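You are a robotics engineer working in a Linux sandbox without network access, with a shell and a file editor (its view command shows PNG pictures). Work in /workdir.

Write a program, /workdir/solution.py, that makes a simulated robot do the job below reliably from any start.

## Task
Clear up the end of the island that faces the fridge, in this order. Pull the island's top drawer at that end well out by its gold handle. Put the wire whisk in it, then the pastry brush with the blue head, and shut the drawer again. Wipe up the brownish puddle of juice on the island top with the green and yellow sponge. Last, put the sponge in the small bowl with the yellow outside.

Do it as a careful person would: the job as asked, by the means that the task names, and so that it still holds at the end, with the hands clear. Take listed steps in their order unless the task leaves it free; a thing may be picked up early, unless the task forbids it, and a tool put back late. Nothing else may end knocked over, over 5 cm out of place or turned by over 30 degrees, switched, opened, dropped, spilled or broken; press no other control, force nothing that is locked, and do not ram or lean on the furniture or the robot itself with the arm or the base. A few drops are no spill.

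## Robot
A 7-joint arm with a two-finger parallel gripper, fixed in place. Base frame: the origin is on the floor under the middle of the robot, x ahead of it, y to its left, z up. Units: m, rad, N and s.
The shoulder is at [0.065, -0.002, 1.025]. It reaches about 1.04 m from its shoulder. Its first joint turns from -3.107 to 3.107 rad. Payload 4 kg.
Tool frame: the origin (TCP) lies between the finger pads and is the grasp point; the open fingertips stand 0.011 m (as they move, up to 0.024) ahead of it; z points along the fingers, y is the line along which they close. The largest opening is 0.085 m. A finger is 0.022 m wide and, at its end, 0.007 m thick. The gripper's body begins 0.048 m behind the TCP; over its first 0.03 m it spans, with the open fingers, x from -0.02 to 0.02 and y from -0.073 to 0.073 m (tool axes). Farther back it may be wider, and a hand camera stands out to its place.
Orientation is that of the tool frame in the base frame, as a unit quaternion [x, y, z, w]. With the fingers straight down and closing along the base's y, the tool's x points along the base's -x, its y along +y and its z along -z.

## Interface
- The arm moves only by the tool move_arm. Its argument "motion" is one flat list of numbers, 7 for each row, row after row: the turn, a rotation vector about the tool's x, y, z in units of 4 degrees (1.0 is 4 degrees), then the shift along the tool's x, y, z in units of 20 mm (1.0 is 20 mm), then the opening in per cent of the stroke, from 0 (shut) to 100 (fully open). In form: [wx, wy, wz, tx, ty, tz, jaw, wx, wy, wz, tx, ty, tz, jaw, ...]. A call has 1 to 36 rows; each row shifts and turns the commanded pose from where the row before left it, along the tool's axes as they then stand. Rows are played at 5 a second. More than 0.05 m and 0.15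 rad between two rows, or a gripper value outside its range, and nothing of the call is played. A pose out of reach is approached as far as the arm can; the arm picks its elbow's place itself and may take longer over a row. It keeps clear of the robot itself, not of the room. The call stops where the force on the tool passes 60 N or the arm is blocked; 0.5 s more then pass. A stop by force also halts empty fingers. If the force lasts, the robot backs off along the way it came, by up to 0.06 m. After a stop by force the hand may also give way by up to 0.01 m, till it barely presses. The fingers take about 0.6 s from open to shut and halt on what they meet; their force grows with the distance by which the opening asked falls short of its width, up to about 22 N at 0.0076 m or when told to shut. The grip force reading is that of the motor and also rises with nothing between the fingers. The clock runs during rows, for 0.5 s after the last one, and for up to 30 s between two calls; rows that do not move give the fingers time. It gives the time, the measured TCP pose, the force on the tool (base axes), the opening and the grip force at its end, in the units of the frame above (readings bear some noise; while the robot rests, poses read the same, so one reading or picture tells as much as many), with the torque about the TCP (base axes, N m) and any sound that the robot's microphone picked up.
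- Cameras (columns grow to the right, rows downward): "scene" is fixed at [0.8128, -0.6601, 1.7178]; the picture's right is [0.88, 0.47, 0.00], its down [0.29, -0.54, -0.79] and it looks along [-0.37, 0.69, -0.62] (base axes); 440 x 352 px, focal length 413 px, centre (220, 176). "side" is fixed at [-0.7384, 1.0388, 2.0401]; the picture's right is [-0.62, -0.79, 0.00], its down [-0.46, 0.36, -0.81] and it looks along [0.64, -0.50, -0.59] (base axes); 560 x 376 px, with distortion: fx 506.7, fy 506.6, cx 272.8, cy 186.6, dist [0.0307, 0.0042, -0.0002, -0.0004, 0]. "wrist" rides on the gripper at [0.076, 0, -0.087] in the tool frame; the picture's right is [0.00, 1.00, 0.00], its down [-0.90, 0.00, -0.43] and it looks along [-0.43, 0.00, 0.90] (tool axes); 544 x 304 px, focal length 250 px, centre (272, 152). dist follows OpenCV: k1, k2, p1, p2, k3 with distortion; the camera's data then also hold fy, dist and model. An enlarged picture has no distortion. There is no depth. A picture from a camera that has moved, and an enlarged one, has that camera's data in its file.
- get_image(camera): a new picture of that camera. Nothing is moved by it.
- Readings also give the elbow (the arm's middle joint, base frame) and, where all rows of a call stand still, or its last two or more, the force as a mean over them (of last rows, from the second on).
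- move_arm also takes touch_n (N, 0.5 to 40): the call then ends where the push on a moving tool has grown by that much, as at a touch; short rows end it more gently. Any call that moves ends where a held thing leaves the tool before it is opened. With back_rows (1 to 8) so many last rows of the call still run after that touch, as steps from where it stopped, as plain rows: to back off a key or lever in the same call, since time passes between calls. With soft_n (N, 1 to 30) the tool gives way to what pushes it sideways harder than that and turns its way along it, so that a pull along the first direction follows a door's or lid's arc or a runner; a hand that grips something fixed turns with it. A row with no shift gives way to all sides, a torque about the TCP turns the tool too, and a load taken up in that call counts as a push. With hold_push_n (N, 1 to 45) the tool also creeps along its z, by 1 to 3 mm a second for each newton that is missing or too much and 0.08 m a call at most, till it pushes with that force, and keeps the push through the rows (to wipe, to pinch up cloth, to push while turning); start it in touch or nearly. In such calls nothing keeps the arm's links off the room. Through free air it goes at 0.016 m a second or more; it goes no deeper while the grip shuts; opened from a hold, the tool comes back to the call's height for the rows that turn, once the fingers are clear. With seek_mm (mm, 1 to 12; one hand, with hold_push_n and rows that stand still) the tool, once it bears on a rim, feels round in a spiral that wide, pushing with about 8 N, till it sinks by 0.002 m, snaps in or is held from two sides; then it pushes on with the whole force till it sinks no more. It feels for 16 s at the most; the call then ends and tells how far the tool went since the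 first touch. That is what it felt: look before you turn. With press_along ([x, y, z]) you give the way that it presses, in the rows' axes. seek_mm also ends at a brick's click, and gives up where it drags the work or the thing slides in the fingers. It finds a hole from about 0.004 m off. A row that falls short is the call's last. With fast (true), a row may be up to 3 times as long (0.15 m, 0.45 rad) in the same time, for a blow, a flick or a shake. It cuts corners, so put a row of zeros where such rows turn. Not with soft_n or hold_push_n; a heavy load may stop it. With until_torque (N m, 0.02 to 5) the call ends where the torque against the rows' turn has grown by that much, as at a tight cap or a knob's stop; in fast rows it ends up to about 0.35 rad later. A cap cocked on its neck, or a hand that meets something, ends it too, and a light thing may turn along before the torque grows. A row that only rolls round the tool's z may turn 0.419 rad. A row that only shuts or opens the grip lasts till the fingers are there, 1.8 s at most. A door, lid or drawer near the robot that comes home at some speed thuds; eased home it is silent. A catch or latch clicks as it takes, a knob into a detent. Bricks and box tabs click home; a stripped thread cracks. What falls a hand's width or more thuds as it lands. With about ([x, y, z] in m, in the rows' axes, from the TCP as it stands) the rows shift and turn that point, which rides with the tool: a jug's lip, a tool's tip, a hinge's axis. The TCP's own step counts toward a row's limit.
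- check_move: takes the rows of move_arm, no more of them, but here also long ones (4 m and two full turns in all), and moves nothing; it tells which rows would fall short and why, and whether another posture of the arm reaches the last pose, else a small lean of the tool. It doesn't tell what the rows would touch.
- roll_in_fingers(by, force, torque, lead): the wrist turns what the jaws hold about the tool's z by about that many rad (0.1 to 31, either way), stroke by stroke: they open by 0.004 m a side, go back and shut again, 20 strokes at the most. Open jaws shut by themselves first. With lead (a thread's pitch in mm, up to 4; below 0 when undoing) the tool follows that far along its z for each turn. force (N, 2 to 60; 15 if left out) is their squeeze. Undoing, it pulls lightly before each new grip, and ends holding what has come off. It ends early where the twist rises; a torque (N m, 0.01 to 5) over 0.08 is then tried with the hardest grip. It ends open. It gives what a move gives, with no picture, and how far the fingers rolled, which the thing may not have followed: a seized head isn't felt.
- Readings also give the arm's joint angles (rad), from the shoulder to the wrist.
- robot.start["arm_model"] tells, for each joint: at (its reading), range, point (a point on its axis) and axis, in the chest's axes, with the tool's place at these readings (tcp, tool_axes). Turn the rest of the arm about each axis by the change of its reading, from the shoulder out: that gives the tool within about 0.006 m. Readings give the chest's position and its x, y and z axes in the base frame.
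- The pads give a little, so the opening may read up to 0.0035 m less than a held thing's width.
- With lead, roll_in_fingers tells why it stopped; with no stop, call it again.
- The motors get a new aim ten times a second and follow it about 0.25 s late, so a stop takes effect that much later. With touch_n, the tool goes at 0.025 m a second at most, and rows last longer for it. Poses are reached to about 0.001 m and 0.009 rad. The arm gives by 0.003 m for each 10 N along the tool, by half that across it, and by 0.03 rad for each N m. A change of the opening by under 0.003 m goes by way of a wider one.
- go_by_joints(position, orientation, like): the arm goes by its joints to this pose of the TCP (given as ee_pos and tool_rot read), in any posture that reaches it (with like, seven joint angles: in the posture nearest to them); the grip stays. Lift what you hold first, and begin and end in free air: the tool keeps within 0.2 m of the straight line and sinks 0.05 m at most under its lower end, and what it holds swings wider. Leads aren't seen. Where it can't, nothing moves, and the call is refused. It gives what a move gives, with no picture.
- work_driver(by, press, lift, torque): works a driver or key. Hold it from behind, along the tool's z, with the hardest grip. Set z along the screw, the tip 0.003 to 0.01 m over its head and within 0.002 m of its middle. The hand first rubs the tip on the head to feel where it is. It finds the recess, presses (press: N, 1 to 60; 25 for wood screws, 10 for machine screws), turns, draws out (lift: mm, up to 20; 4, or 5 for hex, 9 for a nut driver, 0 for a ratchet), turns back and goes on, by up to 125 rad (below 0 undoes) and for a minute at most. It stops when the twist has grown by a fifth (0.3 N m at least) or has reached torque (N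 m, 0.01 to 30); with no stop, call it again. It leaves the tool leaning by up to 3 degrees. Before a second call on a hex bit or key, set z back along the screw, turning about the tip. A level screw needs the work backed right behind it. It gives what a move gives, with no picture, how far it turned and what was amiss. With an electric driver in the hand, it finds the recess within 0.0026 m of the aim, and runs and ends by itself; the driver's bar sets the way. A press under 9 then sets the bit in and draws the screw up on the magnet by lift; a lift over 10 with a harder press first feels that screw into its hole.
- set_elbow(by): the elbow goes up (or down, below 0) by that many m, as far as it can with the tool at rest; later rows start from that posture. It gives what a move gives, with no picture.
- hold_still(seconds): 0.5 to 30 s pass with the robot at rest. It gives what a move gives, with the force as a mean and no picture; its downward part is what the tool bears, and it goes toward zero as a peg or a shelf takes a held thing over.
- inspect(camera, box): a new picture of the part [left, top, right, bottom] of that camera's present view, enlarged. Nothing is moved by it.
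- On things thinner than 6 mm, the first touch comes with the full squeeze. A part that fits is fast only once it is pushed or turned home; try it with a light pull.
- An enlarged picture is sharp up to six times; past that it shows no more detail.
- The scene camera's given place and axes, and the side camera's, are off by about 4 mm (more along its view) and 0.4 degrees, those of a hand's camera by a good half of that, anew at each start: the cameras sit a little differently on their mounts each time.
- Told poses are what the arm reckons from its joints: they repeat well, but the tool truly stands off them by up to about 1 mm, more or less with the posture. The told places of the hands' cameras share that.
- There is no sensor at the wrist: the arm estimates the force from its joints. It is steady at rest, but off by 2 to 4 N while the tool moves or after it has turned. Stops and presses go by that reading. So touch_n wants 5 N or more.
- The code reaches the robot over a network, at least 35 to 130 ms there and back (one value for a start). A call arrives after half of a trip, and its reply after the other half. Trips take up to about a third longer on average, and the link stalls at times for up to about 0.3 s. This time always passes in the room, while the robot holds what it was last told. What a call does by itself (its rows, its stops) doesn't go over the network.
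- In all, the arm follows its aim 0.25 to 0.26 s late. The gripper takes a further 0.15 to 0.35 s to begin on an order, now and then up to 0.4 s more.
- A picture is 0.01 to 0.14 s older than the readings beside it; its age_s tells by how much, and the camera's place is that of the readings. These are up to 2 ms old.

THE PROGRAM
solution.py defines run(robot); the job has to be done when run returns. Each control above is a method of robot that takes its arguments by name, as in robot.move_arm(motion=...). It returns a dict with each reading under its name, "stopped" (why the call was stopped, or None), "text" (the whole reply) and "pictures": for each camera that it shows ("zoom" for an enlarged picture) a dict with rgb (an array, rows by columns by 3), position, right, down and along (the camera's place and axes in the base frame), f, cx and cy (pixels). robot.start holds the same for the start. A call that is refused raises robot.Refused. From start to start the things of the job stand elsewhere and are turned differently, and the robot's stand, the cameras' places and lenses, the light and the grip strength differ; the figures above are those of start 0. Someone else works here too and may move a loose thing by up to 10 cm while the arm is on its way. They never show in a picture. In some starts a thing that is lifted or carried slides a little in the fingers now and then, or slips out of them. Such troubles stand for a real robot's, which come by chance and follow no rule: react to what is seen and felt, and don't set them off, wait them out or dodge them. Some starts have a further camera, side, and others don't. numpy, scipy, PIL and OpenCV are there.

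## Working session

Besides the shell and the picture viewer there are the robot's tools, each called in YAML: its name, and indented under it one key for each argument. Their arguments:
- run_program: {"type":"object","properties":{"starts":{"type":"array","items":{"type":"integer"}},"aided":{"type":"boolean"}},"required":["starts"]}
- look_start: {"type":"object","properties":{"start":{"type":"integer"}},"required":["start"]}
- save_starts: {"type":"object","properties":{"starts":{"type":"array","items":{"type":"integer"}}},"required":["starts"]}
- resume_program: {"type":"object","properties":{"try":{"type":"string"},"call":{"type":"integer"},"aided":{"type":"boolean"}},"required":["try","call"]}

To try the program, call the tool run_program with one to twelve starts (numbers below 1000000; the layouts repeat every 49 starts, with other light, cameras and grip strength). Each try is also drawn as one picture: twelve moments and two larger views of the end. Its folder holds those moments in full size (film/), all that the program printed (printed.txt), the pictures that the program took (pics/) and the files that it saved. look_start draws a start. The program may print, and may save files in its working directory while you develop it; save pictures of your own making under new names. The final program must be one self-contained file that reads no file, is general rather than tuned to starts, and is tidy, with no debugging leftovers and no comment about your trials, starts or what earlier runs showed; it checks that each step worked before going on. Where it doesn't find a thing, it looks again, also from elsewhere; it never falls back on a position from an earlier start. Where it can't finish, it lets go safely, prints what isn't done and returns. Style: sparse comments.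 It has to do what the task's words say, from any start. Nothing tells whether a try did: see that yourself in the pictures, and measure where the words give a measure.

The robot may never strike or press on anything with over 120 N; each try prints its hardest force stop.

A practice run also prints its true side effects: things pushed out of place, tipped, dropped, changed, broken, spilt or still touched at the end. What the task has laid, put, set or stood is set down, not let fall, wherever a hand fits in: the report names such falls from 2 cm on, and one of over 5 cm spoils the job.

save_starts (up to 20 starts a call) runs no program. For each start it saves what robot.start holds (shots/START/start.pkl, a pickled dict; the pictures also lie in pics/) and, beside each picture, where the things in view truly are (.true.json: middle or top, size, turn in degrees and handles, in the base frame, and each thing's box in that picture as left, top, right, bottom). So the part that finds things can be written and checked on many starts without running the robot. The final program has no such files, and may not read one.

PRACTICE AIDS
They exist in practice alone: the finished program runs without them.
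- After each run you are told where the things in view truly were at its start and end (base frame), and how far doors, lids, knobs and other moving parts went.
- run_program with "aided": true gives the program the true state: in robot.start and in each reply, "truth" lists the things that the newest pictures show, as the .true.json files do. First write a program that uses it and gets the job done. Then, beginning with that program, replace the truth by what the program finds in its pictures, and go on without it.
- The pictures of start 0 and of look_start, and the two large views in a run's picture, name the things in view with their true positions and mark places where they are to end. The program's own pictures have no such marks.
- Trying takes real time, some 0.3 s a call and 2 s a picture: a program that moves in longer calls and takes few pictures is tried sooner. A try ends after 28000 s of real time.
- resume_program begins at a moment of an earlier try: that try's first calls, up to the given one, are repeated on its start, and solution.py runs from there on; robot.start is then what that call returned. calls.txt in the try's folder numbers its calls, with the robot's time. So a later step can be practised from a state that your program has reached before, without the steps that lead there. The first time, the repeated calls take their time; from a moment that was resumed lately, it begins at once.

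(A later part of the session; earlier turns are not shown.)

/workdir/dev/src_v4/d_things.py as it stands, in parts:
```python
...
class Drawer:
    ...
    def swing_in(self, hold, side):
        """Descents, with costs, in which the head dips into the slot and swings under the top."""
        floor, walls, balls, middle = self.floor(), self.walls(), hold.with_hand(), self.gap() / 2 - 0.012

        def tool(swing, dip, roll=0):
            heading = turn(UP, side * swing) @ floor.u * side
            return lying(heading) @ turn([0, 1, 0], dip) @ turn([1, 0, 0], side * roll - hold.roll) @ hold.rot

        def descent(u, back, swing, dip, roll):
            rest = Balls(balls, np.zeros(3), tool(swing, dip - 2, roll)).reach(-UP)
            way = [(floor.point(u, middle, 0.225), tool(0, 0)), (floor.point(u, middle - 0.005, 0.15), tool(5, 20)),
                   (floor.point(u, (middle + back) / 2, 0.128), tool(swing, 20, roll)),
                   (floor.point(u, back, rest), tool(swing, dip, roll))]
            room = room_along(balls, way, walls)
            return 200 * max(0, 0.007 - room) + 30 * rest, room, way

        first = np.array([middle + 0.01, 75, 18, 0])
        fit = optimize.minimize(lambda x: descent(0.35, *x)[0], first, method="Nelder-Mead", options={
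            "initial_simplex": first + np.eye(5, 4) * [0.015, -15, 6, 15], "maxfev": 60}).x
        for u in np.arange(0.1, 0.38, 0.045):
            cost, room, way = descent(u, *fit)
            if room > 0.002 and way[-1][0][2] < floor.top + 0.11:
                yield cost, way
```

```bash
cd /workdir/dev; cat mc3.py; cat src/e_job.py
```

```text
from mc import *
import mc
def one(a):
    i,seed=a
    j=setup(i); rng=np.random.default_rng(seed*100+i); th=TH; s=s0=j.sighted[th]
    for _ in range(200 if seed else 0):
        d=turn(UP,rng.uniform(0,360))@[rng.uniform(.04,.1),0,0]
        ax=turn(UP,rng.uniform(-20,20))@s0.axis; s=Sighting(s0.place+d,ax)
        if j.island.holds(s.place,.03) and Balls(th.balls,s.place,lying(s.axis)).room(j.neighbours(th))>.003: break
    if th is BRUSH: del j.sighted[WHISK]; j.drawer.contents.append(Balls(WHISK.balls,j.drawer.floor().point(.25,.08),lying(j.island.v)))
    cur=[s]; j.locate=lambda t:cur[0]; cost=[]
    def begin(ways,costs,boxes,seeds=10,on_the_way=None):
        r=j.arm.rank(ways,costs,boxes,seeds)
        if not r: raise NoWay()
        cost.append(round(float(r[0][0]),1)); return r[0][1]
    j.arm.begin=begin; j.picture=lambda:None; H=[]
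    Thing.refind=lambda t,v,i,s:s
    j.grasp=lambda h,s,sure:H.append(h) or True
    j.carry=lambda *a,**k:None
    def let_go():
        h=H[-1]; p,rot=j.set_down_at; ax=rot@h.rot.T; cur[0]=Sighting(at_height(p-ax@h.tcp,.91),ax[:,0])
    j.let_go=let_go
    for n in range(4):
        try:
            w=j.take(th,j.ways_into_drawer,j.drawer.narrow()); return i,seed,n,[round(float(w[-1][0][2]-.742),3)]
        except NoWay:
            try: j.rearrange(th)
            except NoWay: return i,seed,'stuck',cost
    return i,seed,'never',cost
if __name__=='__main__':
    mc.HV=.0089; TH=eval(sys.argv[2])
    with Pool(2) as P: R=P.map(one,[(i,s) for i in (2,10,19) for s in range(int(sys.argv[1]))],1)
    print(' '.join(f'{r[0]}/{r[1]}:{r[2]}:{r[3][-1:]}' for r in R))


# ---------------------------------------------------------------- the job

class Job:
    def __init__(self, robot):
        self.robot, self.arm = robot, Arm(robot)
        self.mount = np.zeros(6)
        self.views = [View(picture) for name, picture in robot.start["pictures"].items() if name != "wrist"]
        self.island = self.drawer = self.bowl = self.puddle = self.hold = self.set_down_at = None
        self.sighted = {}

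    # ------------------------------------------------------------ looking

    def surroundings(self):
        """What the arm keeps off on its ways: the island, the low things on it and the tall ones at its back."""
        if self.island is None:
            return [Box([-2, -2, 0], [2, 2, USUAL_TOP + 0.09])]
        box = self.island.box
        return [box([0, 0, -1], [3, 1, 0]), box([0.02, 0.03, 0], [3, 1, 0.055]), box([0, 0.66, 0], [3, 1, 0.24]),
                *([self.drawer.bulk()] if self.drawer else [])]

    def neighbours(self, thing):
        shapes = [Balls(other.balls, sight.place, lying(sight.axis))
                  for other, sight in self.sighted.items() if other is not thing]
        return shapes + ([] if self.bowl is None else [Balls(BOWL_BALLS, self.bowl, np.eye(3))])

    def picture(self):
        view = View(self.robot.get_image(camera="wrist")["pictures"]["wrist"]).mounted(self.mount)
        if self.hold:
            view.hide(Balls(self.hold.load(), self.arm.p, self.arm.rot))
        return view.hide_fingers(self.arm.p, self.arm.rot, self.arm.width)

    def look_from(self, poses, costs):
        self.arm.opening = STROKE
        self.arm.begin([[pose] for pose in poses], costs, self.surroundings(), 400 // len(poses))
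        return self.picture()

    def look(self, target, distance, heading=0, slant=0):
        """A picture of a place on the top, as nearly from this heading and slant as the arm allows."""
        out, poses, costs = unit(level(target - self.arm.chain.shoulder)), [], []
        for lean, yaw in itertools.product((-24, -12, 0, 12, 24, 36), range(-120, 121, 30)):
            poses.append(camera_pose(target, turn(np.cross(out, UP), lean) @ -UP, distance, turn(UP, yaw) @ out))
            costs.append(abs(lean - slant) / 30 + abs(yaw - heading) / 120)
        return self.look_from(poses, costs)

    @staticmethod
    def tour(look, stations):
        """Pictures from those stations that the arm can get to."""
        for station in stations:
            with contextlib.suppress(Trouble):
                yield look(*station)

    def search(self, find, near=None, distance=0.36):
        """Look at the place where a thing was, then all over the island's end, till find gives something."""
        stations = [] if near is None else [(near, distance, 0, 0), (near, distance + 0.07, 70, 20)]
        for distance, swing, slant in ((0.42, 0, 10), (0.34, 50, 24)):
            stations += [(self.island.point(u, v), distance, heading + swing, slant)
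                         for u, v, heading in ((0.13, 0.44, -40), (0.42, 0.42, 0), (0.45, 0.15, 30), (0.15, 0.13, 0))]
        return next((found for found in map(find, self.tour(self.look, stations)) if found is not None), None)

    def spot(self, thing, view):
        """Find the thing in the view, and note where its neighbours now are."""
        for other in self.sighted.keys() - {thing}:
            self.sighted[other] = other.find(view, self.island) or self.sighted[other]
        self.follow_bowl(view)
        return thing.find(view, self.island)

    def follow_bowl(self, view):
        """Tells whether the view shows the bowl near its last place."""
        rim = None if self.bowl is None else next(find_rims(view, self.island, self.bowl, 0.2), None)
        if rim:
            self.bowl = rim.place
        return bool(rim)

    def locate(self, thing):
        """Where the thing lies now, from a picture that has it well in the middle."""
        sight = self.sighted.pop(thing, None)
        for _ in range(3):
            near = sight and sight.place + sight.axis * thing.middle
            sight = self.search(lambda view: self.spot(thing, view), near)
            if sight is None:
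                return None
            self.sighted[thing] = sight
            if near is not None and np.linalg.norm(sight.place + sight.axis * thing.middle - near) < 0.06:
                break
        return sight

    def find_bowl(self, view):
        return next((rim.place for rim in find_rims(view, self.island)
                     if rim.score > 0.5 and yellow_outside([view, *self.views], rim.place) > 0.008), None)

    def survey(self):
        """Find the island and the things on it."""
        shoulder = self.arm.chain.shoulder
        guesses = [guess_work_place(view, shoulder) for view in self.views]
        guesses += [at_height(shoulder + turn(UP, a) @ [0.5, 0, 0], USUAL_TOP) for a in (30, -15, 75, -60)]
        for centre in (guess for guess in guesses if guess is not None):
            axes = lying(level(centre - shoulder))
            views = list(self.tour(self.look, [(centre + axes @ [0.2, 0, 0], 0.42),
                                               (centre + axes @ [-0.08, -0.15, 0], 0.42), (centre, 0.42, 30)]))
            rough = rough_corner(views, at_height(centre, top_height(views, centre)), shoulder)
            self.island = rough and fit_edges(views, *rough)
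            if self.island:
                break
        else:
            raise Trouble("the island's corner was not found")
        # Two touches, since a thing may be pushed under the hand after the look.
        looks = itertools.chain(views[-1:], self.tour(self.look, [(centre, 0.42)]))
        felt = [self.feel_top(view, centre) for view in looks]
        centre = at_height(centre, min(filter(None, felt), default=self.island.top))
        self.mount = mount_offset(views, centre)
        views = [view.mounted(self.mount) for view in views]
        self.island = Island(at_height(self.island.corner, centre[2]), self.island.u)
        views.append(self.look(self.island.point(0.3, 0.38), 0.42, slant=12))
        self.island = fit_edges(views, self.island.corner, self.island.u) or self.island
        self.views += views
        for thing in (WHISK, BRUSH, SPONGE):
            sights = [sight for view in views if (sight := thing.find(view, self.island))]
            if sights:
                self.sighted[thing] = max(sights, key=lambda sight: sight.score)
        for view in views:
            self.note_puddle(view)
        self.bowl = self.find_bowl(views[-1])
        if self.bowl is None:
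            self.bowl = self.search(self.find_bowl)

    def feel_top(self, view, near):
        """The top's height by a touch on bare stone, or None where there is none in reach."""
        arm = self.arm
        for spot in bare_spots(view, self.island, near):
            rot = frame(-UP, level(spot - arm.chain.shoulder))
            touch = spot + UP * tip_reach(0)
            ranked = arm.rank([[(touch + UP * 0.09, rot), (touch, rot)]], [0], self.surroundings())
            arm.opening = 0.0
            if not ranked or not arm.travel(ranked[0][2], self.surroundings()):
                continue
            arm.move(touch + UP * 0.06, rot)
            arm.move(touch - UP * 0.025, rot, step=0.002, touch_n=6)
            height, touched = arm.p[2] - tip_reach(0), arm.stopped
            arm.move(touch + UP * 0.09, rot)
            if touched and abs(height - spot[2]) < 0.02:
                return height
        return None

    # ------------------------------------------------------------ the drawer

    def find_handle(self, out=0.0):
        island, eyes, marks = self.island, [], []

        def look(u, dip):
            target = island.point(island.local(marks[-1])[0] if marks else u, -out - 0.01, -0.11)
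            along = turn(island.u, -dip) @ island.v
            poses = [camera_pose(target, along, 0.3, turn(along, roll) @ UP) for roll in range(-90, 91, 30)]
            return self.look_from(poses, [0] * len(poses))

        for view in self.tour(look, ((0.42, 50), (0.42, 25), (0.42, 42), (0.28, 18), (0.56, 46), (0.42, 22))):
            mark = find_bar(view, island, out)
            if mark is None:
                continue
            for eye, other in zip(eyes, marks):
                handle, miss = cross_rays([eye, view.position], [other, mark])
                if miss < 0.006 and abs(island.local(handle)[1] + out) < 0.06 < np.linalg.norm(eye - view.position):
                    return handle
            eyes.append(view.position)
            marks.append(mark)
        raise Trouble("the drawer's handle was not found")

    def slide_drawer(self, goals, stop):
        """Take the handle to the first of these travels that the arm can do, creeping up to a stop expected there."""
        arm, drawer, v = self.arm, self.drawer, self.island.v
        arm.opening, plans = 0.034, []
        for side, dip, yaw in itertools.product((1, -1), (12, 24, 34), (-40, -20, 0, 20, 40)):
            rot = frame(turn(self.island.u, -dip) @ v, side * self.island.u) @ turn([0, 1, 0], yaw)
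            depth = max(Balls(hand_balls(w), np.zeros(3), rot).reach(v) for w in (arm.opening, 0.012))
            grip = drawer.handle() - v * max(0, depth + 0.004 - drawer.FACE)
            for goal in goals:
                way = [(grip - rot[:, 2] * 0.08, rot), (grip, rot)]
                way += between(way[-1], (grip + v * (drawer.out - goal), rot), 3)
                plans.append((way + [(way[-1][0] - rot[:, 2] * 0.04, rot)], goal,
                              abs(dip - 20) / 30 + abs(yaw) / 60 + 15 * abs(goal - goals[0])))
        ways, goals, costs = zip(*plans)
        index = arm.begin(ways, costs, self.surroundings()[:3] if goals[0] < drawer.out else self.surroundings(), 6,
                          self.surroundings())
        (grip, rot), goal, start = ways[index][1], goals[index], drawer.out
        arm.move(grip - rot[:, 2] * 0.035, rot)
        if arm.move(grip, rot, step=0.005, touch_n=8):
            arm.grip(0)
        held = 0.006 < arm.width < 0.02
        if held:
            grip, way = arm.p, np.sign(goal - start)
            creep = abs(goal - stop) < 0.015
            legs = [(stop - way * 0.015, 0.005, 18), (stop + way * 0.012, 0.0015, 7)] if creep else [(goal, 0.005, 18)]
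            for out, step, force in legs:
                if way * (out - start) > 0 and not arm.move(grip + v * (start - out), rot, step=step, touch_n=force):
                    break
            if arm.stopped and way > 0:
                arm.move(arm.p + v * 0.0015, rot)
            drawer.out, held = start + (grip - arm.p) @ v, arm.width > 0.006
        arm.grip(0.034)
        arm.move(arm.p - rot[:, 2] * 0.05, rot)
        return held

    def work_drawer(self, goals, stop):
        for _ in range(3):
            if self.slide_drawer(goals, stop):
                if min(goals) - 0.02 < self.drawer.out < max(goals) + (0.02 if stop else 0.005):
                    return
            else:
                self.drawer.out = max(0, (self.drawer.home - self.find_handle(self.drawer.out)) @ self.island.v)
        raise Trouble(f"the drawer stays {self.drawer.out:.2f} m out")

    def look_into_drawer(self, u, back):
        drawer, island = self.drawer, self.island
        target, poses, costs = drawer.floor().point(u, back * drawer.gap()), [], []
        for lean, yaw in itertools.product((-8, 4, 14), range(0, 360, 30)):
            poses.append(camera_pose(target, turn(island.u, lean) @ -UP, 0.45, turn(UP, yaw) @ island.v))
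            costs.append(abs(lean - 4) / 20 + abs(np.sin(np.radians(yaw))))
        return drawer.inside(self.look_from(poses, costs))

    def open_drawer(self):
        self.drawer = Drawer(self.island, self.find_handle())
        stop = self.drawer.free_run()
        self.work_drawer([min(stop, 0.4)] + [out for out in (0.35, 0.3, 0.25) if out < stop - 0.02], stop)
        if self.drawer.gap() < 0.085:
            raise Trouble(f"it meets the robot's pedestal after {self.drawer.out:.2f} m, too little for the hand")
        for view in self.tour(self.look_into_drawer, [(0.36, 0.5)]):
            self.drawer.note_contents(view)

    def shut_drawer(self):
        self.work_drawer([0.0], 0.0)

    # ------------------------------------------------------------ picking and carrying

    def take(self, thing, onward, by_end=False):
        """Pick the thing up in the hold that suits one of the ways that onward(sight, hold) offers; gives that way."""
        arm, last = self.arm, None
        for _ in range(5):
            sight = self.locate(thing)
            if sight is None:
                raise Missing(f"the {thing.name} was not found")
            seen_twice, last = last and np.linalg.norm(sight.place - last.place) < 0.004, sight
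            sight = thing.resting(sight, self.neighbours(thing))
            options = list(holds(thing, sight, self.neighbours(thing), by_end))
            starts = [[hold.approach(sight, 0.08), hold.approach(sight, 0)] for hold in options]
            ranked = arm.rank(starts, [hold.cost for hold in options], self.surroundings(), 6)
            offers = ([(options[k], starts[k] + way, options[k].cost + cost) for way, cost in onward(sight, options[k])]
                      for _, k, _ in ranked)
            plans = sum(itertools.islice(filter(None, offers), 12), [])
< truncated lines 283-319 >
...not self.feels(thing):
            self.note_release()
            raise Trouble(f"the {thing.name} slipped out")

    def carry(self, way, step=0.03, **options):
        arrived = self.arm.follow(way, step, **options)
        self.check_hold()
        if not arrived:
            raise Trouble(f"the arm was stopped while carrying the {self.hold.thing.name}")

    def let_go(self):
        """Set what is held back on the top, and lift the hand clear."""
        arm = self.arm
        if self.hold:
            p, rot = self.set_down_at
            arm.follow(self.skim((at_height(p, max(arm.p[2], p[2] + 0.03)), rot))[0][:-1], step=0.03)
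            arm.move(at_height(arm.p, p[2] - 0.004), step=0.005, touch_n=6)
            arm.grip(self.hold.thing.width + 0.012)
            self.note_release()
        if self.island and arm.p[2] < self.island.top + 0.1:
            arm.move(at_height(arm.p, self.island.top + 0.11))

    def persist(self, action):
        """Try again after a slip or a stop."""
        for left in range(7, -1, -1):
            try:
                return action()
            except Trouble as trouble:
                if not left or isinstance(trouble, Missing):
                    raise
                self.let_go()

    # ------------------------------------------------------------ the utensils

    def ways_into_drawer(self, sight, hold):
        """The flat brush sits deepest in upright fingers, which lean along it only for a narrow slot."""
        island, drawer, lift = self.island, self.drawer, hold.approach(sight, 0.03)
        if hold.thing is BRUSH and (hold.roll or (hold.pitch and not drawer.narrow())):
            return
        balls, others = hold.with_hand(), drawer.contents + self.neighbours(hold.thing)
        for side in (1, -1):
            descents = [(cost + 60 * max(0, 0.012 - room_along(balls, descent, others)), descent)
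                        for cost, descent in (drawer.swing_in if drawer.narrow() else drawer.sink_in)(hold, side)]
            for cost, descent in sorted(descents, key=lambda option: option[0])[:8]:
                over, rot = descent[0]
                edge = over + island.v * (0.07 - island.local(over)[1])
                way, rise = self.clear_over(hold, [lift, *between(lift, (edge, rot), 3), descent[0]])
                yield way + descent[1:], cost + 5 * rise

    def clear_over(self, hold, way):
        """The way, raised just so far that the held thing passes over the others, and by how much."""
        load, neighbours = hold.load(), self.neighbours(hold.thing)
        for rise in (0, 0.016, 0.035, 0.055):
            raised = [(p + UP * rise, rot) for p, rot in way]
            if room_along(load, raised, neighbours) > 0.011:
                break
        return raised, rise

    def seen_in_drawer(self, thing):
        """Of a thing that reaches under the top, only the handle shows, near where it left the hand."""
        floor, last = self.drawer.floor(), self.sighted.get(thing)
        guesses = [Sighting(at_height(last.place, floor.top) + aside * floor.u, last.axis)
                   for aside in (0, 0.015, -0.015, 0.03, -0.03) if last and self.drawer.narrow()]
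        for view in self.tour(self.look_into_drawer, ((0.25, 0.5), (0.18, 0.75), (0.45, 0.5), (0.3, 0.25))):
            handles = filter(None, (thing.refind(view, floor, guess) for guess in guesses))
            sight = thing.find(view, floor) or next(handles, None)
            if sight:
                self.drawer.contents.append(Balls(thing.balls, sight.place, lying(sight.axis)))
                self.sighted.pop(thing, None)
                return True
        return False

    def rearrange(self, thing):
        """Lay the thing down again, turned and nearer to the corner, so that it can be taken another way."""
        def ways(sight, hold):
            toward = unit(self.island.point(0.15, 0.15) - sight.place)
            for shift, yaw in itertools.product((0.03, 0.12), (-30, 30)):
                goal = Sighting(at_height(sight.place + shift * toward, self.island.top),
                                turn(UP, yaw) @ unit(level(sight.axis)))
                way = [hold.approach(sight, 0.03), hold.approach(goal, 0.03), hold.approach(goal, 0)]
                room = Balls(hold.with_hand(), *way[-1]).room(self.neighbours(thing))
                stretch = np.linalg.norm(goal.place - self.arm.chain.shoulder) - 0.6
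                yield way, shift + 100 * max(0, 0.03 - room) + 10 * max(0, stretch)

        lift, _, self.set_down_at = self.take(thing, ways)
        self.carry([lift], step=0.015)
        self.let_go()

    def lay_in_drawer(self, thing):
        arm, last = self.arm, self.sighted.get(thing)
        if last and self.island.local(last.place)[1] < 0.04 * self.drawer.narrow() and self.seen_in_drawer(thing):
            return
        try:
            way = self.take(thing, self.ways_into_drawer, by_end=self.drawer.narrow())
        except NoWay:
            self.rearrange(thing)
            raise
        across, descent, (down, rot) = way[:5], way[5:], way[-1]
        self.carry([(way[0][0], arm.rot)], step=0.015)
        self.carry(across[1:])
        arm.follow(descent + [(down - 0.02 * UP, rot)], step=0.005, swing=0.06, touch_n=7)
        if self.feels(thing) and arm.p[2] < down[2] + 0.018:
            arm.grip(thing.width + 0.011)
            self.note_release()
        arm.follow([pose for pose in descent[-2::-1] if pose[0][2] > arm.p[2]] + across[-1:], step=0.02)
        if self.hold:
            self.check_hold()
            self.drawer.contents.append(Balls(self.hold.load(), down, rot))
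            self.carry(across[-2::-1])
            raise Trouble(f"the {thing.name} does not go into the drawer")
        if not self.seen_in_drawer(thing):
            raise Trouble(f"the {thing.name} is not seen in the drawer")

    def stow(self, thing):
        try:
            self.persist(lambda: self.lay_in_drawer(thing))
        except Missing:
            if not self.seen_in_drawer(thing):
                raise

    # ------------------------------------------------------------ the sponge

    def facing(self, hold, place, yaw):
        """Axes of the sponge at which the hand leans back toward the robot, but for yaw."""
        out = turn(UP, yaw) @ level(place - self.arm.chain.shoulder)
        return lying(out) @ lying(level(hold.rot[:, 2] + 0.1 * hold.rot[:, 0])).T

    def ways_into_bowl(self, hold, start):
        """The sponge is tipped where the hand must lean more to reach the bowl."""
        rim = [Balls(BOWL_BALLS, self.bowl, np.eye(3))]
        across = np.cross(self.bowl - self.arm.chain.shoulder, UP)
        for yaw, tip, short in itertools.product((0, -35, 35), (0, 12, 24, 36), (0.002, 0.014)):
            axes = turn(across, tip) @ self.facing(hold, self.bowl, yaw)
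            x, y, z = axes @ (CORNERS * SPONGE_SIZE / 2).T
            middle = BOWL_RADIUS - (np.sqrt((BOWL_RADIUS - 0.003) ** 2 - x ** 2 - y ** 2) + z).min()
            p, rot = hold.pose(self.bowl + UP * (middle + short) - axes[:, 2] * SPONGE_SIZE[2] / 2, axes)
            room = min(Balls(hand_balls(width), p, rot).room(rim, 0.06 * UP) for width in (SPONGE.squeezed, 0.07))
            over = p + UP * (self.bowl[2] + BOWL_HEIGHT + 0.018 + Balls(hold.with_hand(), p, rot).reach(-UP))
            high = (at_height(start[0], self.bowl[2] + BOWL_HEIGHT + 0.018 + hold.tcp[2]), start[1])
            if room > 0:
                yield ([high, *between(high, (over, rot), 3), (p, rot)],
                       abs(yaw) / 200 + tip / 40 + 30 * short + 60 * max(0, 0.008 - room))

    def ways_with_sponge(self, sight, hold):
        lift, centre = hold.approach(sight, 0.03), sight.place if self.puddle is None else self.puddle.mean(0)
        way = [lift, *between(lift, hold.pose(centre, self.facing(hold, centre, 0)), 3)]
        if self.bowl is None:
            return [(way, 0)]
        return [(way + onward, cost) for onward, cost in self.ways_into_bowl(hold, way[-1])]

    def take_sponge(self):
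        if not self.hold:
            self.take(SPONGE, self.ways_with_sponge)
            self.carry([(self.arm.p + 0.025 * UP, self.arm.rot)], step=0.015)

    def best_of(self, plans):
        """Of plans (way, cost, ...), the best that the arm can go from where it is."""
        ranked = self.arm.rank([plan[0] for plan in plans], [plan[1] for plan in plans], self.surroundings(), stay=True)
        if not ranked:
            raise NoWay("the arm finds no way there")
        return plans[ranked[0][1]]

    def skim(self, pose):
        """A low way for the held thing to this pose, and its cost."""
        here = (self.arm.p, self.arm.rot)
        way, rise = self.clear_over(self.hold, [here, *between(here, pose, 3)])
        turning = Rotation.from_matrix(here[1].T @ pose[1]).magnitude()
        return way + [pose], 10 * rise + 0.2 * turning + np.linalg.norm(pose[0] - here[0])

    def scrub(self, juice, depth):
        """Draw the sponge broadside to and fro over the points, in overlapping lanes."""
        hold, centre, plans = self.hold, at_height(juice.mean(0), self.island.top), []
        for yaw, overrun in itertools.product(range(-90, 91, 30), (0.015, 0.0)):
            axes, corners = self.facing(hold, centre, yaw), []
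            x, y, _ = ((juice - centre) @ axes).T
            spread = max(np.ptp(x) - 0.05, 0)
            lanes = (x.min() + x.max() + np.linspace(-spread, spread, int(np.ceil(spread / 0.05)) + 1)) / 2
            for k, lane in enumerate(lanes):
                ys = y[np.abs(x - lane) < max(0.04, np.abs(x - lane).min() + 0.001)]
                corners += [(lane, end, -depth) for end in (ys.min() - overrun, ys.max() + overrun)[::(-1) ** k]]
            strokes = [hold.pose(centre + axes @ corner, axes) for corner in corners]
            room = min(Balls(hold.with_hand(), *a).room(self.neighbours(SPONGE), b[0] - a[0])
                       for a, b in zip(strokes, strokes[1:]))
            way, cost = self.skim((strokes[0][0] + 0.02 * UP, strokes[0][1]))
            cost += 100 * max(0, 0.015 - room) - 30 * overrun
            plans.append((way + strokes[:2] + strokes[-2:], cost, way, strokes))
        _, _, way, strokes = self.best_of(plans)
        self.carry(way)
        self.carry(strokes + [(strokes[-1][0] + 0.025 * UP, strokes[-1][1])], step=0.012)

    def peeks(self, place):
        """Pictures of a place past the held sponge, from one side after another."""
        hold, stands = self.hold, [(-0.05, 0.14, 0.065), (-0.05, -0.14, 0.065), (-0.13, 0.0, 0.09)]
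        while stands:
            plans = []
            for stand, yaw, tip in itertools.product(stands, (-45, 0, 45), (0, 15, 30)):
                axes, tilt = self.facing(hold, place, yaw), turn(np.cross(place - self.arm.chain.shoulder, UP), tip)
                aside = lying(level(axes @ hold.rot[:, 0])) @ stand
                way, cost = self.skim(hold.pose(place + tilt @ aside, tilt @ axes))
                if Balls(hold.with_hand(), *way[-2]).room(self.surroundings()[:1]) > 0.015:
                    plans.append((way[:-1], cost + 10 * stand[2] + tip / 40, stand))
            try:
                way, _, stand = self.best_of(plans)
            except NoWay:
                return
            stands.remove(stand)
            self.carry(way)
            yield self.picture()

    def juice_left(self, before):
        """Points that are still brown, but for the stone's own specks."""
        grid, centre = before.grid, at_height(self.puddle.mean(0), self.island.top)
        from_puddle = spatial.cKDTree(self.puddle).query(grid.points)[0]
        specks = morph(before.juice() & (from_puddle > 0.004), cv2.MORPH_DILATE, 5)
        unseen, left = from_puddle < 0.045, np.zeros(grid.x.shape, bool)
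        for view in self.peeks(centre):
            flat = Map(view, self.island, 0.001, grid.step, centre, 0.16)
            left |= flat.juice() & unseen
            unseen &= flat.glare() | ~flat.seen
            if unseen[from_puddle < 0.02].mean() < 0.08:
                break
        if unseen[from_puddle < 0.002].mean() > 0.6:
            return self.puddle
        drops = blobs(morph(left & ~specks, cv2.MORPH_OPEN, 3), 20)
        return grid.points[np.any(drops, 0)] if drops else None

    def note_puddle(self, view):
        """Keeps the largest outline, since glare hides parts of it. Gives the view if it shows the puddle."""
        puddle = find_puddle(view, self.island)
        if puddle is not None and (self.puddle is None or len(puddle) > len(self.puddle)):
            self.puddle = puddle
        return None if puddle is None else view

    def wipe(self):
        view = self.search(self.note_puddle, None if self.puddle is None else self.puddle.mean(0), 0.3)
        if self.puddle is None:
            raise Missing("the puddle was not found")
        before, juice = Map(view or self.views[-1], self.island, 0.001, 0.0015, self.puddle.mean(0), 0.16), self.puddle

        def one_round():
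            self.take_sponge()
            self.scrub(juice, depth)
            return self.juice_left(before)

        for depth in (0.0, 0.001, 0.002, 0.003):
            juice = self.persist(one_round)
            if juice is None:
                return
        raise Trouble("some juice is left")

    def sponge_in_bowl(self):
        view = self.search(lambda view: view if self.follow_bowl(view) else None, self.bowl)
        if view is None:
            raise Missing("the bowl is not where it was")
        flat = Map(view, self.island, 0.055, 0.002, self.bowl, 0.2)
        off_centre = np.hypot(flat.grid.x, flat.grid.y)
        return any((off_centre[blob] < BOWL_RADIUS).mean() > 0.8
                   for blob in blobs(morph(flat.sponginess() & flat.seen, cv2.MORPH_OPEN, 7), 400))

    def lay_in_bowl(self):
        arm, hand_free = self.arm, not self.hold
        if hand_free and self.sponge_in_bowl():
            return
        self.take_sponge()
        if not any(self.follow_bowl(view) for view in self.peeks(self.bowl + BOWL_HEIGHT * UP)) and not hand_free:
            raise Trouble("the bowl is not seen past the sponge")
        way, _ = self.best_of(list(self.ways_into_bowl(self.hold, (arm.p, arm.rot))))
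        (over, rot), (down, _) = way[-2:]
        self.carry(way[:-1])
        arm.move(down, rot, step=0.005, touch_n=6)
        rims = find_rims(self.picture(), self.island, self.bowl, 0.2, least=0.06)
        if arm.p[2] < down[2] + 0.02 and any(np.linalg.norm(rim.place - self.bowl) < 0.02 for rim in rims):
            arm.grip(0.07)
            self.note_release()
        arm.move(over + 0.03 * UP, rot, step=0.02)
        if self.hold or not self.sponge_in_bowl():
            raise Trouble("the sponge is not seen in the bowl")

    def put_sponge_away(self):
        if self.bowl is None:
            raise Missing("the yellow bowl was not found")
        self.persist(self.lay_in_bowl)
```

```bash
cd /workdir/dev; cat mc.py | head -40; (time python3 mc3.py 4 WHISK) 2>&1 | tail -5; (time python3 mc3.py 4 BRUSH) 2>&1 | tail -5
```

```text
from data import *
import sys,types
from multiprocessing import Pool
OK=[5,7,15,34,35,40,43,4,22,23,28,29,31,36,47,44,46,21,33,38,41,8,9,11,12,14,16,24,26,30,42,48]
class Done(Exception): pass
def setup(i):
    s,T=load(i); j=Job(types.SimpleNamespace(start=s)); dr=T['left top drawer']; h=np.array(dr['handles'][0]); v=-unit(dr['axis']); u=np.cross(v,UP)
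    j.island=Island(at_height(h-u*.427+v*HV,.91),u); j.drawer=Drawer(j.island,h); j.drawer.out=min(j.drawer.free_run(),.4)
    j.drawer.contents=[j.drawer.floor().box([.47,-.05,0],[.66,.4,.03])]
    A=lambda t: turn(UP,t['yaw'])@[1,0,0]; w,b,sp=T['whisk'],T['pastry brush'],T['sponge']; c=np.array(sp['corners'])
    j.sighted={WHISK:Sighting(at_height(w['centre']-A(w)*.078,.91),A(w)),BRUSH:Sighting(at_height(b['centre'],.91),A(b)),
      SPONGE:Sighting(at_height(sp['centre'],.91),unit(level(max([c[1]-c[0],c[2]-c[1]],key=np.linalg.norm))))}
    j.bowl=at_height(T['cereal bowl']['centre'],.91); return j
HV=-.02
def one(a):
    i,name,seed=a
    try: j=setup(i)
    except KeyError: return None
    rng=np.random.default_rng(seed*100+i); th={'whisk':WHISK,'brush':BRUSH}.get(name,SPONGE); s0=j.sighted[th]; b0=j.bowl
    for _ in range(200):
        d=turn(UP,rng.uniform(0,360))@[rng.uniform(.04,.1),0,0]
        if name=='bowl':
            j.bowl=b0+d; s=s0
        else:
            ax=turn(UP,rng.uniform(-20,20))@s0.axis; s=Sighting(s0.place+(s0.axis-ax)*th.middle+d,ax)
        if j.island.holds(s.place+s.axis*th.middle*.6,.03) and Balls(th.balls,s.place,lying(s.axis)).room(j.neighbours(th))>.003: break
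    else: return None
    if th is not WHISK: del j.sighted[WHISK]
    if th is SPONGE: del j.sighted[BRUSH]; j.drawer.out=0; j.puddle=j.island.point(.29,.27)[None]
    if th is BRUSH: j.drawer.contents.append(Balls(WHISK.balls,j.drawer.floor().point(.11,.09),j.island.axes))
    j.locate=lambda t:s
    def begin(ways,costs,boxes,seeds=10,on_the_way=None):
        r=j.arm.rank(ways,costs,boxes,seeds)
        if not r: raise Trouble('nogrip' if not len(ways) else 'noway')
        raise Done(r[0][0])
    j.arm.begin=begin
    try: j.take(th,j.ways_with_sponge if th is SPONGE else j.ways_into_drawer)
    except Done as e: return name,e.args[0]
    except Trouble as e:
        r=level((j.bowl if name=='bowl' else s.place)-j.arm.chain.shoulder); return name,f'{i}/{seed} {e} r{np.linalg.norm(r):.2f} a{np.degrees(np.arccos(abs(unit(r)@s.axis))):.0f}'
2/0:0:[0.082] 2/1:0:[0.082] 2/2:0:[0.079] 2/3:0:[0.082] 10/0:0:[0.104] 10/1:0:[0.079] 10/2:0:[0.079] 10/3:0:[0.079] 19/0:0:[0.082] 19/1:0:[0.066] 19/2:0:[0.082] 19/3:0:[0.082]

real	1m22.245s
user	2m29.477s
sys	0m4.442s
2/0:0:[0.071] 2/1:0:[0.074] 2/2:0:[0.074] 2/3:0:[0.071] 10/0:0:[0.071] 10/1:0:[0.071] 10/2:0:[0.071] 10/3:0:[0.074] 19/0:2:[0.074] 19/1:0:[0.071] 19/2:0:[0.071] 19/3:3:[0.071]

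real	1m6.612s
user	1m47.577s
sys	0m1.176s
```

```bash
cd /workdir/dev; sed -i 's/way\[-1\]\[0\]\[2\] < floor.top + 0.11:/way[-1][0][2] < floor.top + 0.09:/' src/d_things.py; grep -n "floor.top + 0.09" src/d_things.py; head -20 data.py; ./mk.sh full; (time python3 mc3.py 4 WHISK) 2>&1 | tail -5; (time python3 mc3.py 4 BRUSH) 2>&1 | tail -5
```

```text
213:            if room > 0.002 and way[-1][0][2] < floor.top + 0.09:
from common import *
import glob,os,time
exec(''.join(open(f).read() for f in sorted(glob.glob('/workdir/dev/src/[a-y]_*.py'))))
def mkview(path,width=0.085):
    p=loadpic(path); v=View(p)
    Rc=np.c_[-p['down'],p['right'],p['along']]; R=Rc@turn([0,1,0],CAMERA_TILT)
    return v.hide_fingers(p['position']-R@CAMERA_AT,R,width)
def runs(pat='00[89]_*'):
    for d in sorted(glob.glob('/workdir/runs/'+pat)):
        if not os.path.exists(d+'/meta.pkl'): continue
        m=pickle.load(open(d+'/meta.pkl','rb')); fs=sorted(glob.glob(d+'/pics/*_wrist.png'))[1:]
        V={t[0]:mkview(f) for t,f in zip(m['pics'],fs)}
        T=m['truth']; dr=T['left top drawer']; h=np.array(dr['handles'][0]); v=-unit(dr['axis']); u=np.cross(v,UP)
        yield d.split('start')[1],V,T,h,u,v
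def sheet(ims,nc,k=1):
    ims=[np.clip(i,0,255).astype(np.uint8) for i in ims]; ims=[np.dstack([i]*3) if i.ndim==2 else i for i in ims]
    h=max(i.shape[0] for i in ims)+2; w=max(i.shape[1] for i in ims)+2; nr=(len(ims)+nc-1)//nc
    M=np.zeros((nr*h,nc*w,3),np.uint8)
    for j,im in enumerate(ims): M[j//nc*h:j//nc*h+im.shape[0],j%nc*w:j%nc*w+im.shape[1]]=im
    cv2.imwrite('/workdir/dev/v.png',cv2.resize(M[:,:,::-1],None,fx=k,fy=k,interpolation=cv2.INTER_AREA if k<1 else cv2.INTER_NEAREST))
2/0:0:[0.082] 2/1:0:[0.082] 2/2:0:[0.079] 2/3:0:[0.079] 10/0:0:[0.079] 10/1:0:[0.079] 10/2:0:[0.082] 10/3:0:[0.079] 19/0:0:[0.082] 19/1:0:[0.082] 19/2:0:[0.082] 19/3:0:[0.082]

real	2m15.234s
user	4m7.853s
sys	0m5.224s
2/0:0:[0.074] 2/1:0:[0.074] 2/2:0:[0.074] 2/3:0:[0.071] 10/0:0:[0.071] 10/1:0:[0.071] 10/2:0:[0.071] 10/3:0:[0.074] 19/0:2:[0.074] 19/1:0:[0.071] 19/2:0:[0.071] 19/3:3:[0.071]

real	1m20.293s
user	2m13.781s
sys	0m1.315s
```

run_program:
  starts: [451,500,549,443,492,460,509,558]
  aided: true

```text
start 451: the program ran to its end; ended at 378 s after 151 calls; force stops 0; side effects: none; picture: runs/046_start451/film.png
truly, at the start (base frame, m): left top drawer middle [0.368, 0.554, 0.766], slid to 0.0 (shut 0.0, open 0.46); whisk middle [0.003, 0.696, 0.937], turned 74.0 degrees; pastry brush middle [0.149, 0.457, 0.916], turned -178.0 degrees; sponge middle [0.025, 0.386, 0.926]; cereal bowl middle [0.18, 0.785, 0.944], turned -107.0 degrees
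truly, at the end (base frame, m): left top drawer middle [0.368, 0.554, 0.766], slid to 0.0 (shut 0.0, open 0.46); whisk middle [0.312, 0.529, 0.769], turned 79.0 degrees; pastry brush middle [0.276, 0.494, 0.763], turned 108.0 degrees; sponge middle [0.18, 0.787, 0.95]; cereal bowl middle [0.18, 0.785, 0.944], turned -107.0 degrees; apple middle [0.087, 1.041, 0.955], turned 0.0 degrees; serving bowl middle [0.12, 1.05, 0.96], turned 0.0 degrees; lemon middle [0.45, 0.92, 0.938], turned 0.0 degrees; orange middle [0.153, 1.071, 0.956], turned 39.0 degrees; water jug middle [0.37, 1.05, 1.015], turned -60.0 degrees
truly, parts that move: left top drawer slides from 0 (shut) to 460 (open) mm: 0 at the start, 0 to 132.5 on the way, 0 at the end; right pantry door turns from 0 (shut) to 105 (open) degrees: 0 at the start, 0 to 0 on the way, 0 at the end; left pantry door turns from 0 (shut) to 95 (open) degrees: 0 at the start, 0 to 0 on the way, 0 at the end; kitchen scale tare button slides from 0 (shut) to 2 (open) mm: -0 at the start, -0 to -0 on the way, -0 at the end
41 21 28 19 10 22 10 All done.

start 500: the program ran to its end; ended at 372 s after 152 calls; force stops 0; side effects: none; picture: runs/046_start500/film.png
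truly, at the start (base frame, m): left top drawer middle [0.368, 0.554, 0.766], slid to 0.0 (shut 0.0, open 0.46); whisk middle [0.003, 0.696, 0.937], turned 74.0 degrees; pastry brush middle [0.149, 0.457, 0.916], turned -178.0 degrees; sponge middle [0.025, 0.386, 0.926]; cereal bowl middle [0.18, 0.785, 0.944], turned -107.0 degrees
truly, at the end (base frame, m): left top drawer middle [0.368, 0.554, 0.766], slid to 0.0 (shut 0.0, open 0.46); whisk middle [0.331, 0.526, 0.769], turned 70.0 degrees; pastry brush middle [0.286, 0.497, 0.762], turned 100.0 degrees; sponge middle [0.179, 0.787, 0.95]; cereal bowl middle [0.18, 0.785, 0.944], turned -107.0 degrees; apple middle [0.087, 1.041, 0.955], turned 0.0 degrees; serving bowl middle [0.12, 1.05, 0.96], turned 0.0 degrees; lemon middle [0.45, 0.92, 0.938], turned 0.0 degrees; orange middle [0.153, 1.071, 0.956], turned 39.0 degrees; water jug middle [0.37, 1.05, 1.015], turned -60.0 degrees
truly, parts that move: left top drawer slides from 0 (shut) to 460 (open) mm: 0 at the start, 0 to 132.5 on the way, 0 at the end; kitchen scale tare button slides from 0 (shut) to 2 (open) mm: -0 at the start, -0 to -0 on the way, -0 at the end; right pantry door turns from 0 (shut) to 105 (open) degrees: 0 at the start, 0 to 0 on the way, 0 at the end; left pantry door turns from 0 (shut) to 95 (open) degrees: 0 at the start, 0 to 0 on the way, 0 at the end; dial turns from 0 (shut) to 355 (open) degrees: 0 at the start, 0 to 0 on the way, 0 at the end
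35 24 27 25 11 20 10 All done.

start 549: the program ran to its end; ended at 366 s after 149 calls; force stops 0; side effects: none; picture: runs/046_start549/film.png
truly, at the start (base frame, m): left top drawer middle [0.368, 0.554, 0.766], slid to 0.0 (shut 0.0, open 0.46); whisk middle [0.003, 0.696, 0.937], turned 74.0 degrees; pastry brush middle [0.149, 0.457, 0.916], turned -178.0 degrees; sponge middle [0.025, 0.386, 0.926]; cereal bowl middle [0.18, 0.785, 0.944], turned -107.0 degrees
truly, at the end (base frame, m): left top drawer middle [0.368, 0.554, 0.766], slid to 0.0 (shut 0.0, open 0.46); whisk middle [0.363, 0.532, 0.769], turned 78.0 degrees; pastry brush middle [0.285, 0.501, 0.748], turned 104.0 degrees; sponge middle [0.179, 0.786, 0.95]; cereal bowl middle [0.18, 0.785, 0.944], turned -107.0 degrees; lemon middle [0.45, 0.92, 0.938], turned 0.0 degrees; apple middle [0.087, 1.041, 0.955], turned 0.0 degrees; serving bowl middle [0.12, 1.05, 0.96], turned 0.0 degrees; orange middle [0.153, 1.071, 0.956], turned 39.0 degrees; water jug middle [0.37, 1.05, 1.015], turned -60.0 degrees
truly, parts that move: left top drawer slides from 0 (shut) to 460 (open) mm: 0 at the start, 0 to 132.5 on the way, 0 at the end; kitchen scale tare button slides from 0 (shut) to 2 (open) mm: -0 at the start, -0 to -0 on the way, -0 at the end; right pantry door turns from 0 (shut) to 105 (open) degrees: 0 at the start, 0 to 0 on the way, 0 at the end; left pantry door turns from 0 (shut) to 95 (open) degrees: 0 at the start, 0 to 0 on the way, 0 at the end; dial turns from 0 (shut) to 355 (open) degrees: 0 at the start, 0 to 0 on the way, 0 at the end
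38 22 24 20 11 25 9 All done.

start 443: the program ran to its end; ended at 288 s after 111 calls; force stops 0; side effects: pastry brush was let fall 2 cm into its place; picture: runs/046_start443/film.png
truly, at the start (base frame, m): left top drawer middle [0.468, 0.554, 0.766], slid to 0.0 (shut 0.0, open 0.46); whisk middle [0.136, 0.741, 0.937], turned 71.0 degrees; pastry brush middle [0.291, 0.414, 0.916], turned 92.0 degrees; sponge middle [0.154, 0.508, 0.926]; cereal bowl middle [0.392, 0.76, 0.944], turned -173.0 degrees
truly, at the end (base frame, m): left top drawer middle [0.468, 0.554, 0.766], slid to 0.0 (shut 0.0, open 0.46); whisk middle [0.374, 0.539, 0.767], turned 99.0 degrees; pastry brush middle [0.308, 0.494, 0.748], turned 93.0 degrees; sponge middle [0.395, 0.764, 0.951]; cereal bowl middle [0.392, 0.76, 0.944], turned -173.0 degrees; lemon middle [0.55, 0.92, 0.938], turned 0.0 degrees; kitchen scale middle [0.67, 0.77, 0.919], turned 0.0 degrees; water jug middle [0.47, 1.05, 1.015], turned -60.0 degrees; kitchen scale tare button middle [0.725, 0.684, 0.929], slid to -0.0 (shut 0.0, open 0.002); serving bowl middle [0.22, 1.05, 0.96], turned 0.0 degrees; apple middle [0.187, 1.041, 0.955], turned 0.0 degrees
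truly, parts that move: left top drawer slides from 0 (shut) to 460 (open) mm: 0 at the start, 0 to 132.5 on the way, 0 at the end; kitchen scale tare button slides from 0 (shut) to 2 (open) mm: -0 at the start, -0 to -0 on the way, -0 at the end; right pantry door turns from 0 (shut) to 105 (open) degrees: 0 at the start, 0 to 0 on the way, 0 at the end; left pantry door turns from 0 (shut) to 95 (open) degrees: 0 at the start, 0 to 0 on the way, 0 at the end; dial turns from 0 (shut) to 355 (open) degrees: 0 at the start, 0 to 0 on the way, 0 at the end
20 19 20 16 9 18 9 All done.

start 492: the program ran to its end; ended at 296 s after 112 calls; force stops 0; side effects: none; picture: runs/046_start492/film.png
truly, at the start (base frame, m): left top drawer middle [0.468, 0.554, 0.766], slid to 0.0 (shut 0.0, open 0.46); whisk middle [0.136, 0.741, 0.937], turned 71.0 degrees; pastry brush middle [0.291, 0.414, 0.916], turned 92.0 degrees; sponge middle [0.154, 0.508, 0.926]; cereal bowl middle [0.392, 0.76, 0.944], turned -173.0 degrees
truly, at the end (base frame, m): left top drawer middle [0.468, 0.554, 0.766], slid to 0.0 (shut 0.0, open 0.46); whisk middle [0.369, 0.54, 0.767], turned 101.0 degrees; pastry brush middle [0.293, 0.497, 0.748], turned 104.0 degrees; sponge middle [0.394, 0.763, 0.951]; cereal bowl middle [0.392, 0.76, 0.944], turned -173.0 degrees; lemon middle [0.55, 0.92, 0.938], turned 0.0 degrees; kitchen scale middle [0.67, 0.77, 0.919], turned 0.0 degrees; water jug middle [0.47, 1.05, 1.015], turned -60.0 degrees; kitchen scale tare button middle [0.725, 0.684, 0.929], slid to -0.0 (shut 0.0, open 0.002); serving bowl middle [0.22, 1.05, 0.96], turned 0.0 degrees; apple middle [0.187, 1.041, 0.955], turned 0.0 degrees
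truly, parts that move: left top drawer slides from 0 (shut) to 460 (open) mm: 0 at the start, 0 to 132.5 on the way, 0 at the end; kitchen scale tare button slides from 0 (shut) to 2 (open) mm: -0 at the start, -0 to -0 on the way, -0 at the end; left pantry door turns from 0 (shut) to 95 (open) degrees: 0 at the start, 0 to 0 on the way, 0 at the end; right pantry door turns from 0 (shut) to 105 (open) degrees: 0 at the start, 0 to 0 on the way, 0 at the end; dial turns from 0 (shut) to 355 (open) degrees: 0 at the start, 0 to 0 on the way, 0 at the end
20 19 21 16 9 18 9 All done.

start 460: the program ran to its end; ended at 371 s after 160 calls; force stops 0; side effects: none; picture: runs/046_start460/film.png
truly, at the start (base frame, m): left top drawer middle [0.468, 0.554, 0.766], slid to 0.0 (shut 0.0, open 0.46); whisk middle [0.12, 0.77, 0.937], turned 90.0 degrees; pastry brush middle [0.132, 0.402, 0.916], turned 48.0 degrees; sponge middle [0.17, 0.56, 0.926]; cereal bowl middle [0.347, 0.792, 0.944], turned -116.0 degrees
truly, at the end (base frame, m): left top drawer middle [0.468, 0.554, 0.766], slid to 0.0 (shut 0.0, open 0.46); whisk middle [0.376, 0.532, 0.769], turned 76.0 degrees; pastry brush middle [0.275, 0.488, 0.748], turned 77.0 degrees; sponge middle [0.348, 0.794, 0.951]; cereal bowl middle [0.347, 0.792, 0.944], turned -116.0 degrees; lemon middle [0.55, 0.92, 0.938], turned 0.0 degrees; serving bowl middle [0.22, 1.05, 0.96], turned 0.0 degrees; apple middle [0.187, 1.041, 0.955], turned 0.0 degrees; water jug middle [0.47, 1.05, 1.015], turned -60.0 degrees; orange middle [0.253, 1.071, 0.956], turned 39.0 degrees; kitchen scale middle [0.67, 0.77, 0.919], turned 0.0 degrees
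truly, parts that move: left top drawer slides from 0 (shut) to 460 (open) mm: 0 at the start, 0 to 132.5 on the way, 0 at the end; kitchen scale tare button slides from 0 (shut) to 2 (open) mm: -0 at the start, -0 to -0 on the way, -0 at the end; left pantry door turns from 0 (shut) to 95 (open) degrees: 0 at the start, 0 to 0 on the way, 0 at the end; right pantry door turns from 0 (shut) to 105 (open) degrees: 0 at the start, 0 to 0 on the way, 0 at the end
24 20 21 56 9 20 10 All done.

start 509: the program ran to its end; ended at 347 s after 150 calls; force stops 0; side effects: none; picture: runs/046_start509/film.png
truly, at the start (base frame, m): left top drawer middle [0.468, 0.554, 0.766], slid to 0.0 (shut 0.0, open 0.46); whisk middle [0.12, 0.77, 0.937], turned 90.0 degrees; pastry brush middle [0.132, 0.402, 0.916], turned 48.0 degrees; sponge middle [0.17, 0.56, 0.926]; cereal bowl middle [0.347, 0.792, 0.944], turned -116.0 degrees
truly, at the end (base frame, m): left top drawer middle [0.468, 0.554, 0.766], slid to 0.0 (shut 0.0, open 0.46); whisk middle [0.362, 0.523, 0.769], turned 110.0 degrees; pastry brush middle [0.272, 0.495, 0.748], turned 79.0 degrees; sponge middle [0.349, 0.796, 0.951]; cereal bowl middle [0.347, 0.792, 0.944], turned -117.0 degrees; lemon middle [0.55, 0.92, 0.938], turned 0.0 degrees; serving bowl middle [0.22, 1.05, 0.96], turned 0.0 degrees; apple middle [0.187, 1.041, 0.955], turned 0.0 degrees; water jug middle [0.47, 1.05, 1.015], turned -60.0 degrees; orange middle [0.253, 1.071, 0.956], turned 39.0 degrees; kitchen scale middle [0.67, 0.77, 0.919], turned 0.0 degrees
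truly, parts that move: left top drawer slides from 0 (shut) to 460 (open) mm: 0 at the start, 0 to 132.5 on the way, 0 at the end; kitchen scale tare button slides from 0 (shut) to 2 (open) mm: -0 at the start, -0 to -0 on the way, -0 at the end; right pantry door turns from 0 (shut) to 105 (open) degrees: 0 at the start, 0 to 0 on the way, 0 at the end; left pantry door turns from 0 (shut) to 95 (open) degrees: 0 at the start, 0 to 0 on the way, 0 at the end
28 20 22 36 9 23 12 All done.

start 558: the program ran to its end; ended at 338 s after 143 calls; force stops 0; side effects: none; picture: runs/046_start558/film.png
truly, at the start (base frame, m): left top drawer middle [0.468, 0.554, 0.766], slid to 0.0 (shut 0.0, open 0.46); whisk middle [0.12, 0.77, 0.937], turned 90.0 degrees; pastry brush middle [0.132, 0.402, 0.916], turned 48.0 degrees; sponge middle [0.17, 0.56, 0.926]; cereal bowl middle [0.347, 0.792, 0.944], turned -116.0 degrees
truly, at the end (base frame, m): left top drawer middle [0.468, 0.554, 0.766], slid to 0.0 (shut 0.0, open 0.46); whisk middle [0.384, 0.528, 0.769], turned 72.0 degrees; pastry brush middle [0.32, 0.494, 0.748], turned 78.0 degrees; sponge middle [0.348, 0.794, 0.951]; cereal bowl middle [0.347, 0.792, 0.944], turned -116.0 degrees; lemon middle [0.55, 0.92, 0.938], turned 0.0 degrees; serving bowl middle [0.22, 1.05, 0.96], turned 0.0 degrees; apple middle [0.187, 1.041, 0.955], turned 0.0 degrees; water jug middle [0.47, 1.05, 1.015], turned -60.0 degrees; orange middle [0.253, 1.071, 0.956], turned 39.0 degrees; kitchen scale middle [0.67, 0.77, 0.919], turned 0.0 degrees
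truly, parts that move: left top drawer slides from 0 (shut) to 460 (open) mm: 0 at the start, 0 to 132.5 on the way, 0 at the end; kitchen scale tare button slides from 0 (shut) to 2 (open) mm: -0 at the start, -0 to -0 on the way, -0 at the end; left pantry door turns from 0 (shut) to 95 (open) degrees: 0 at the start, 0 to 0 on the way, 0 at the end; right pantry door turns from 0 (shut) to 105 (open) degrees: 0 at the start, 0 to 0 on the way, 0 at the end
26 20 21 38 9 19 10 All done.
```

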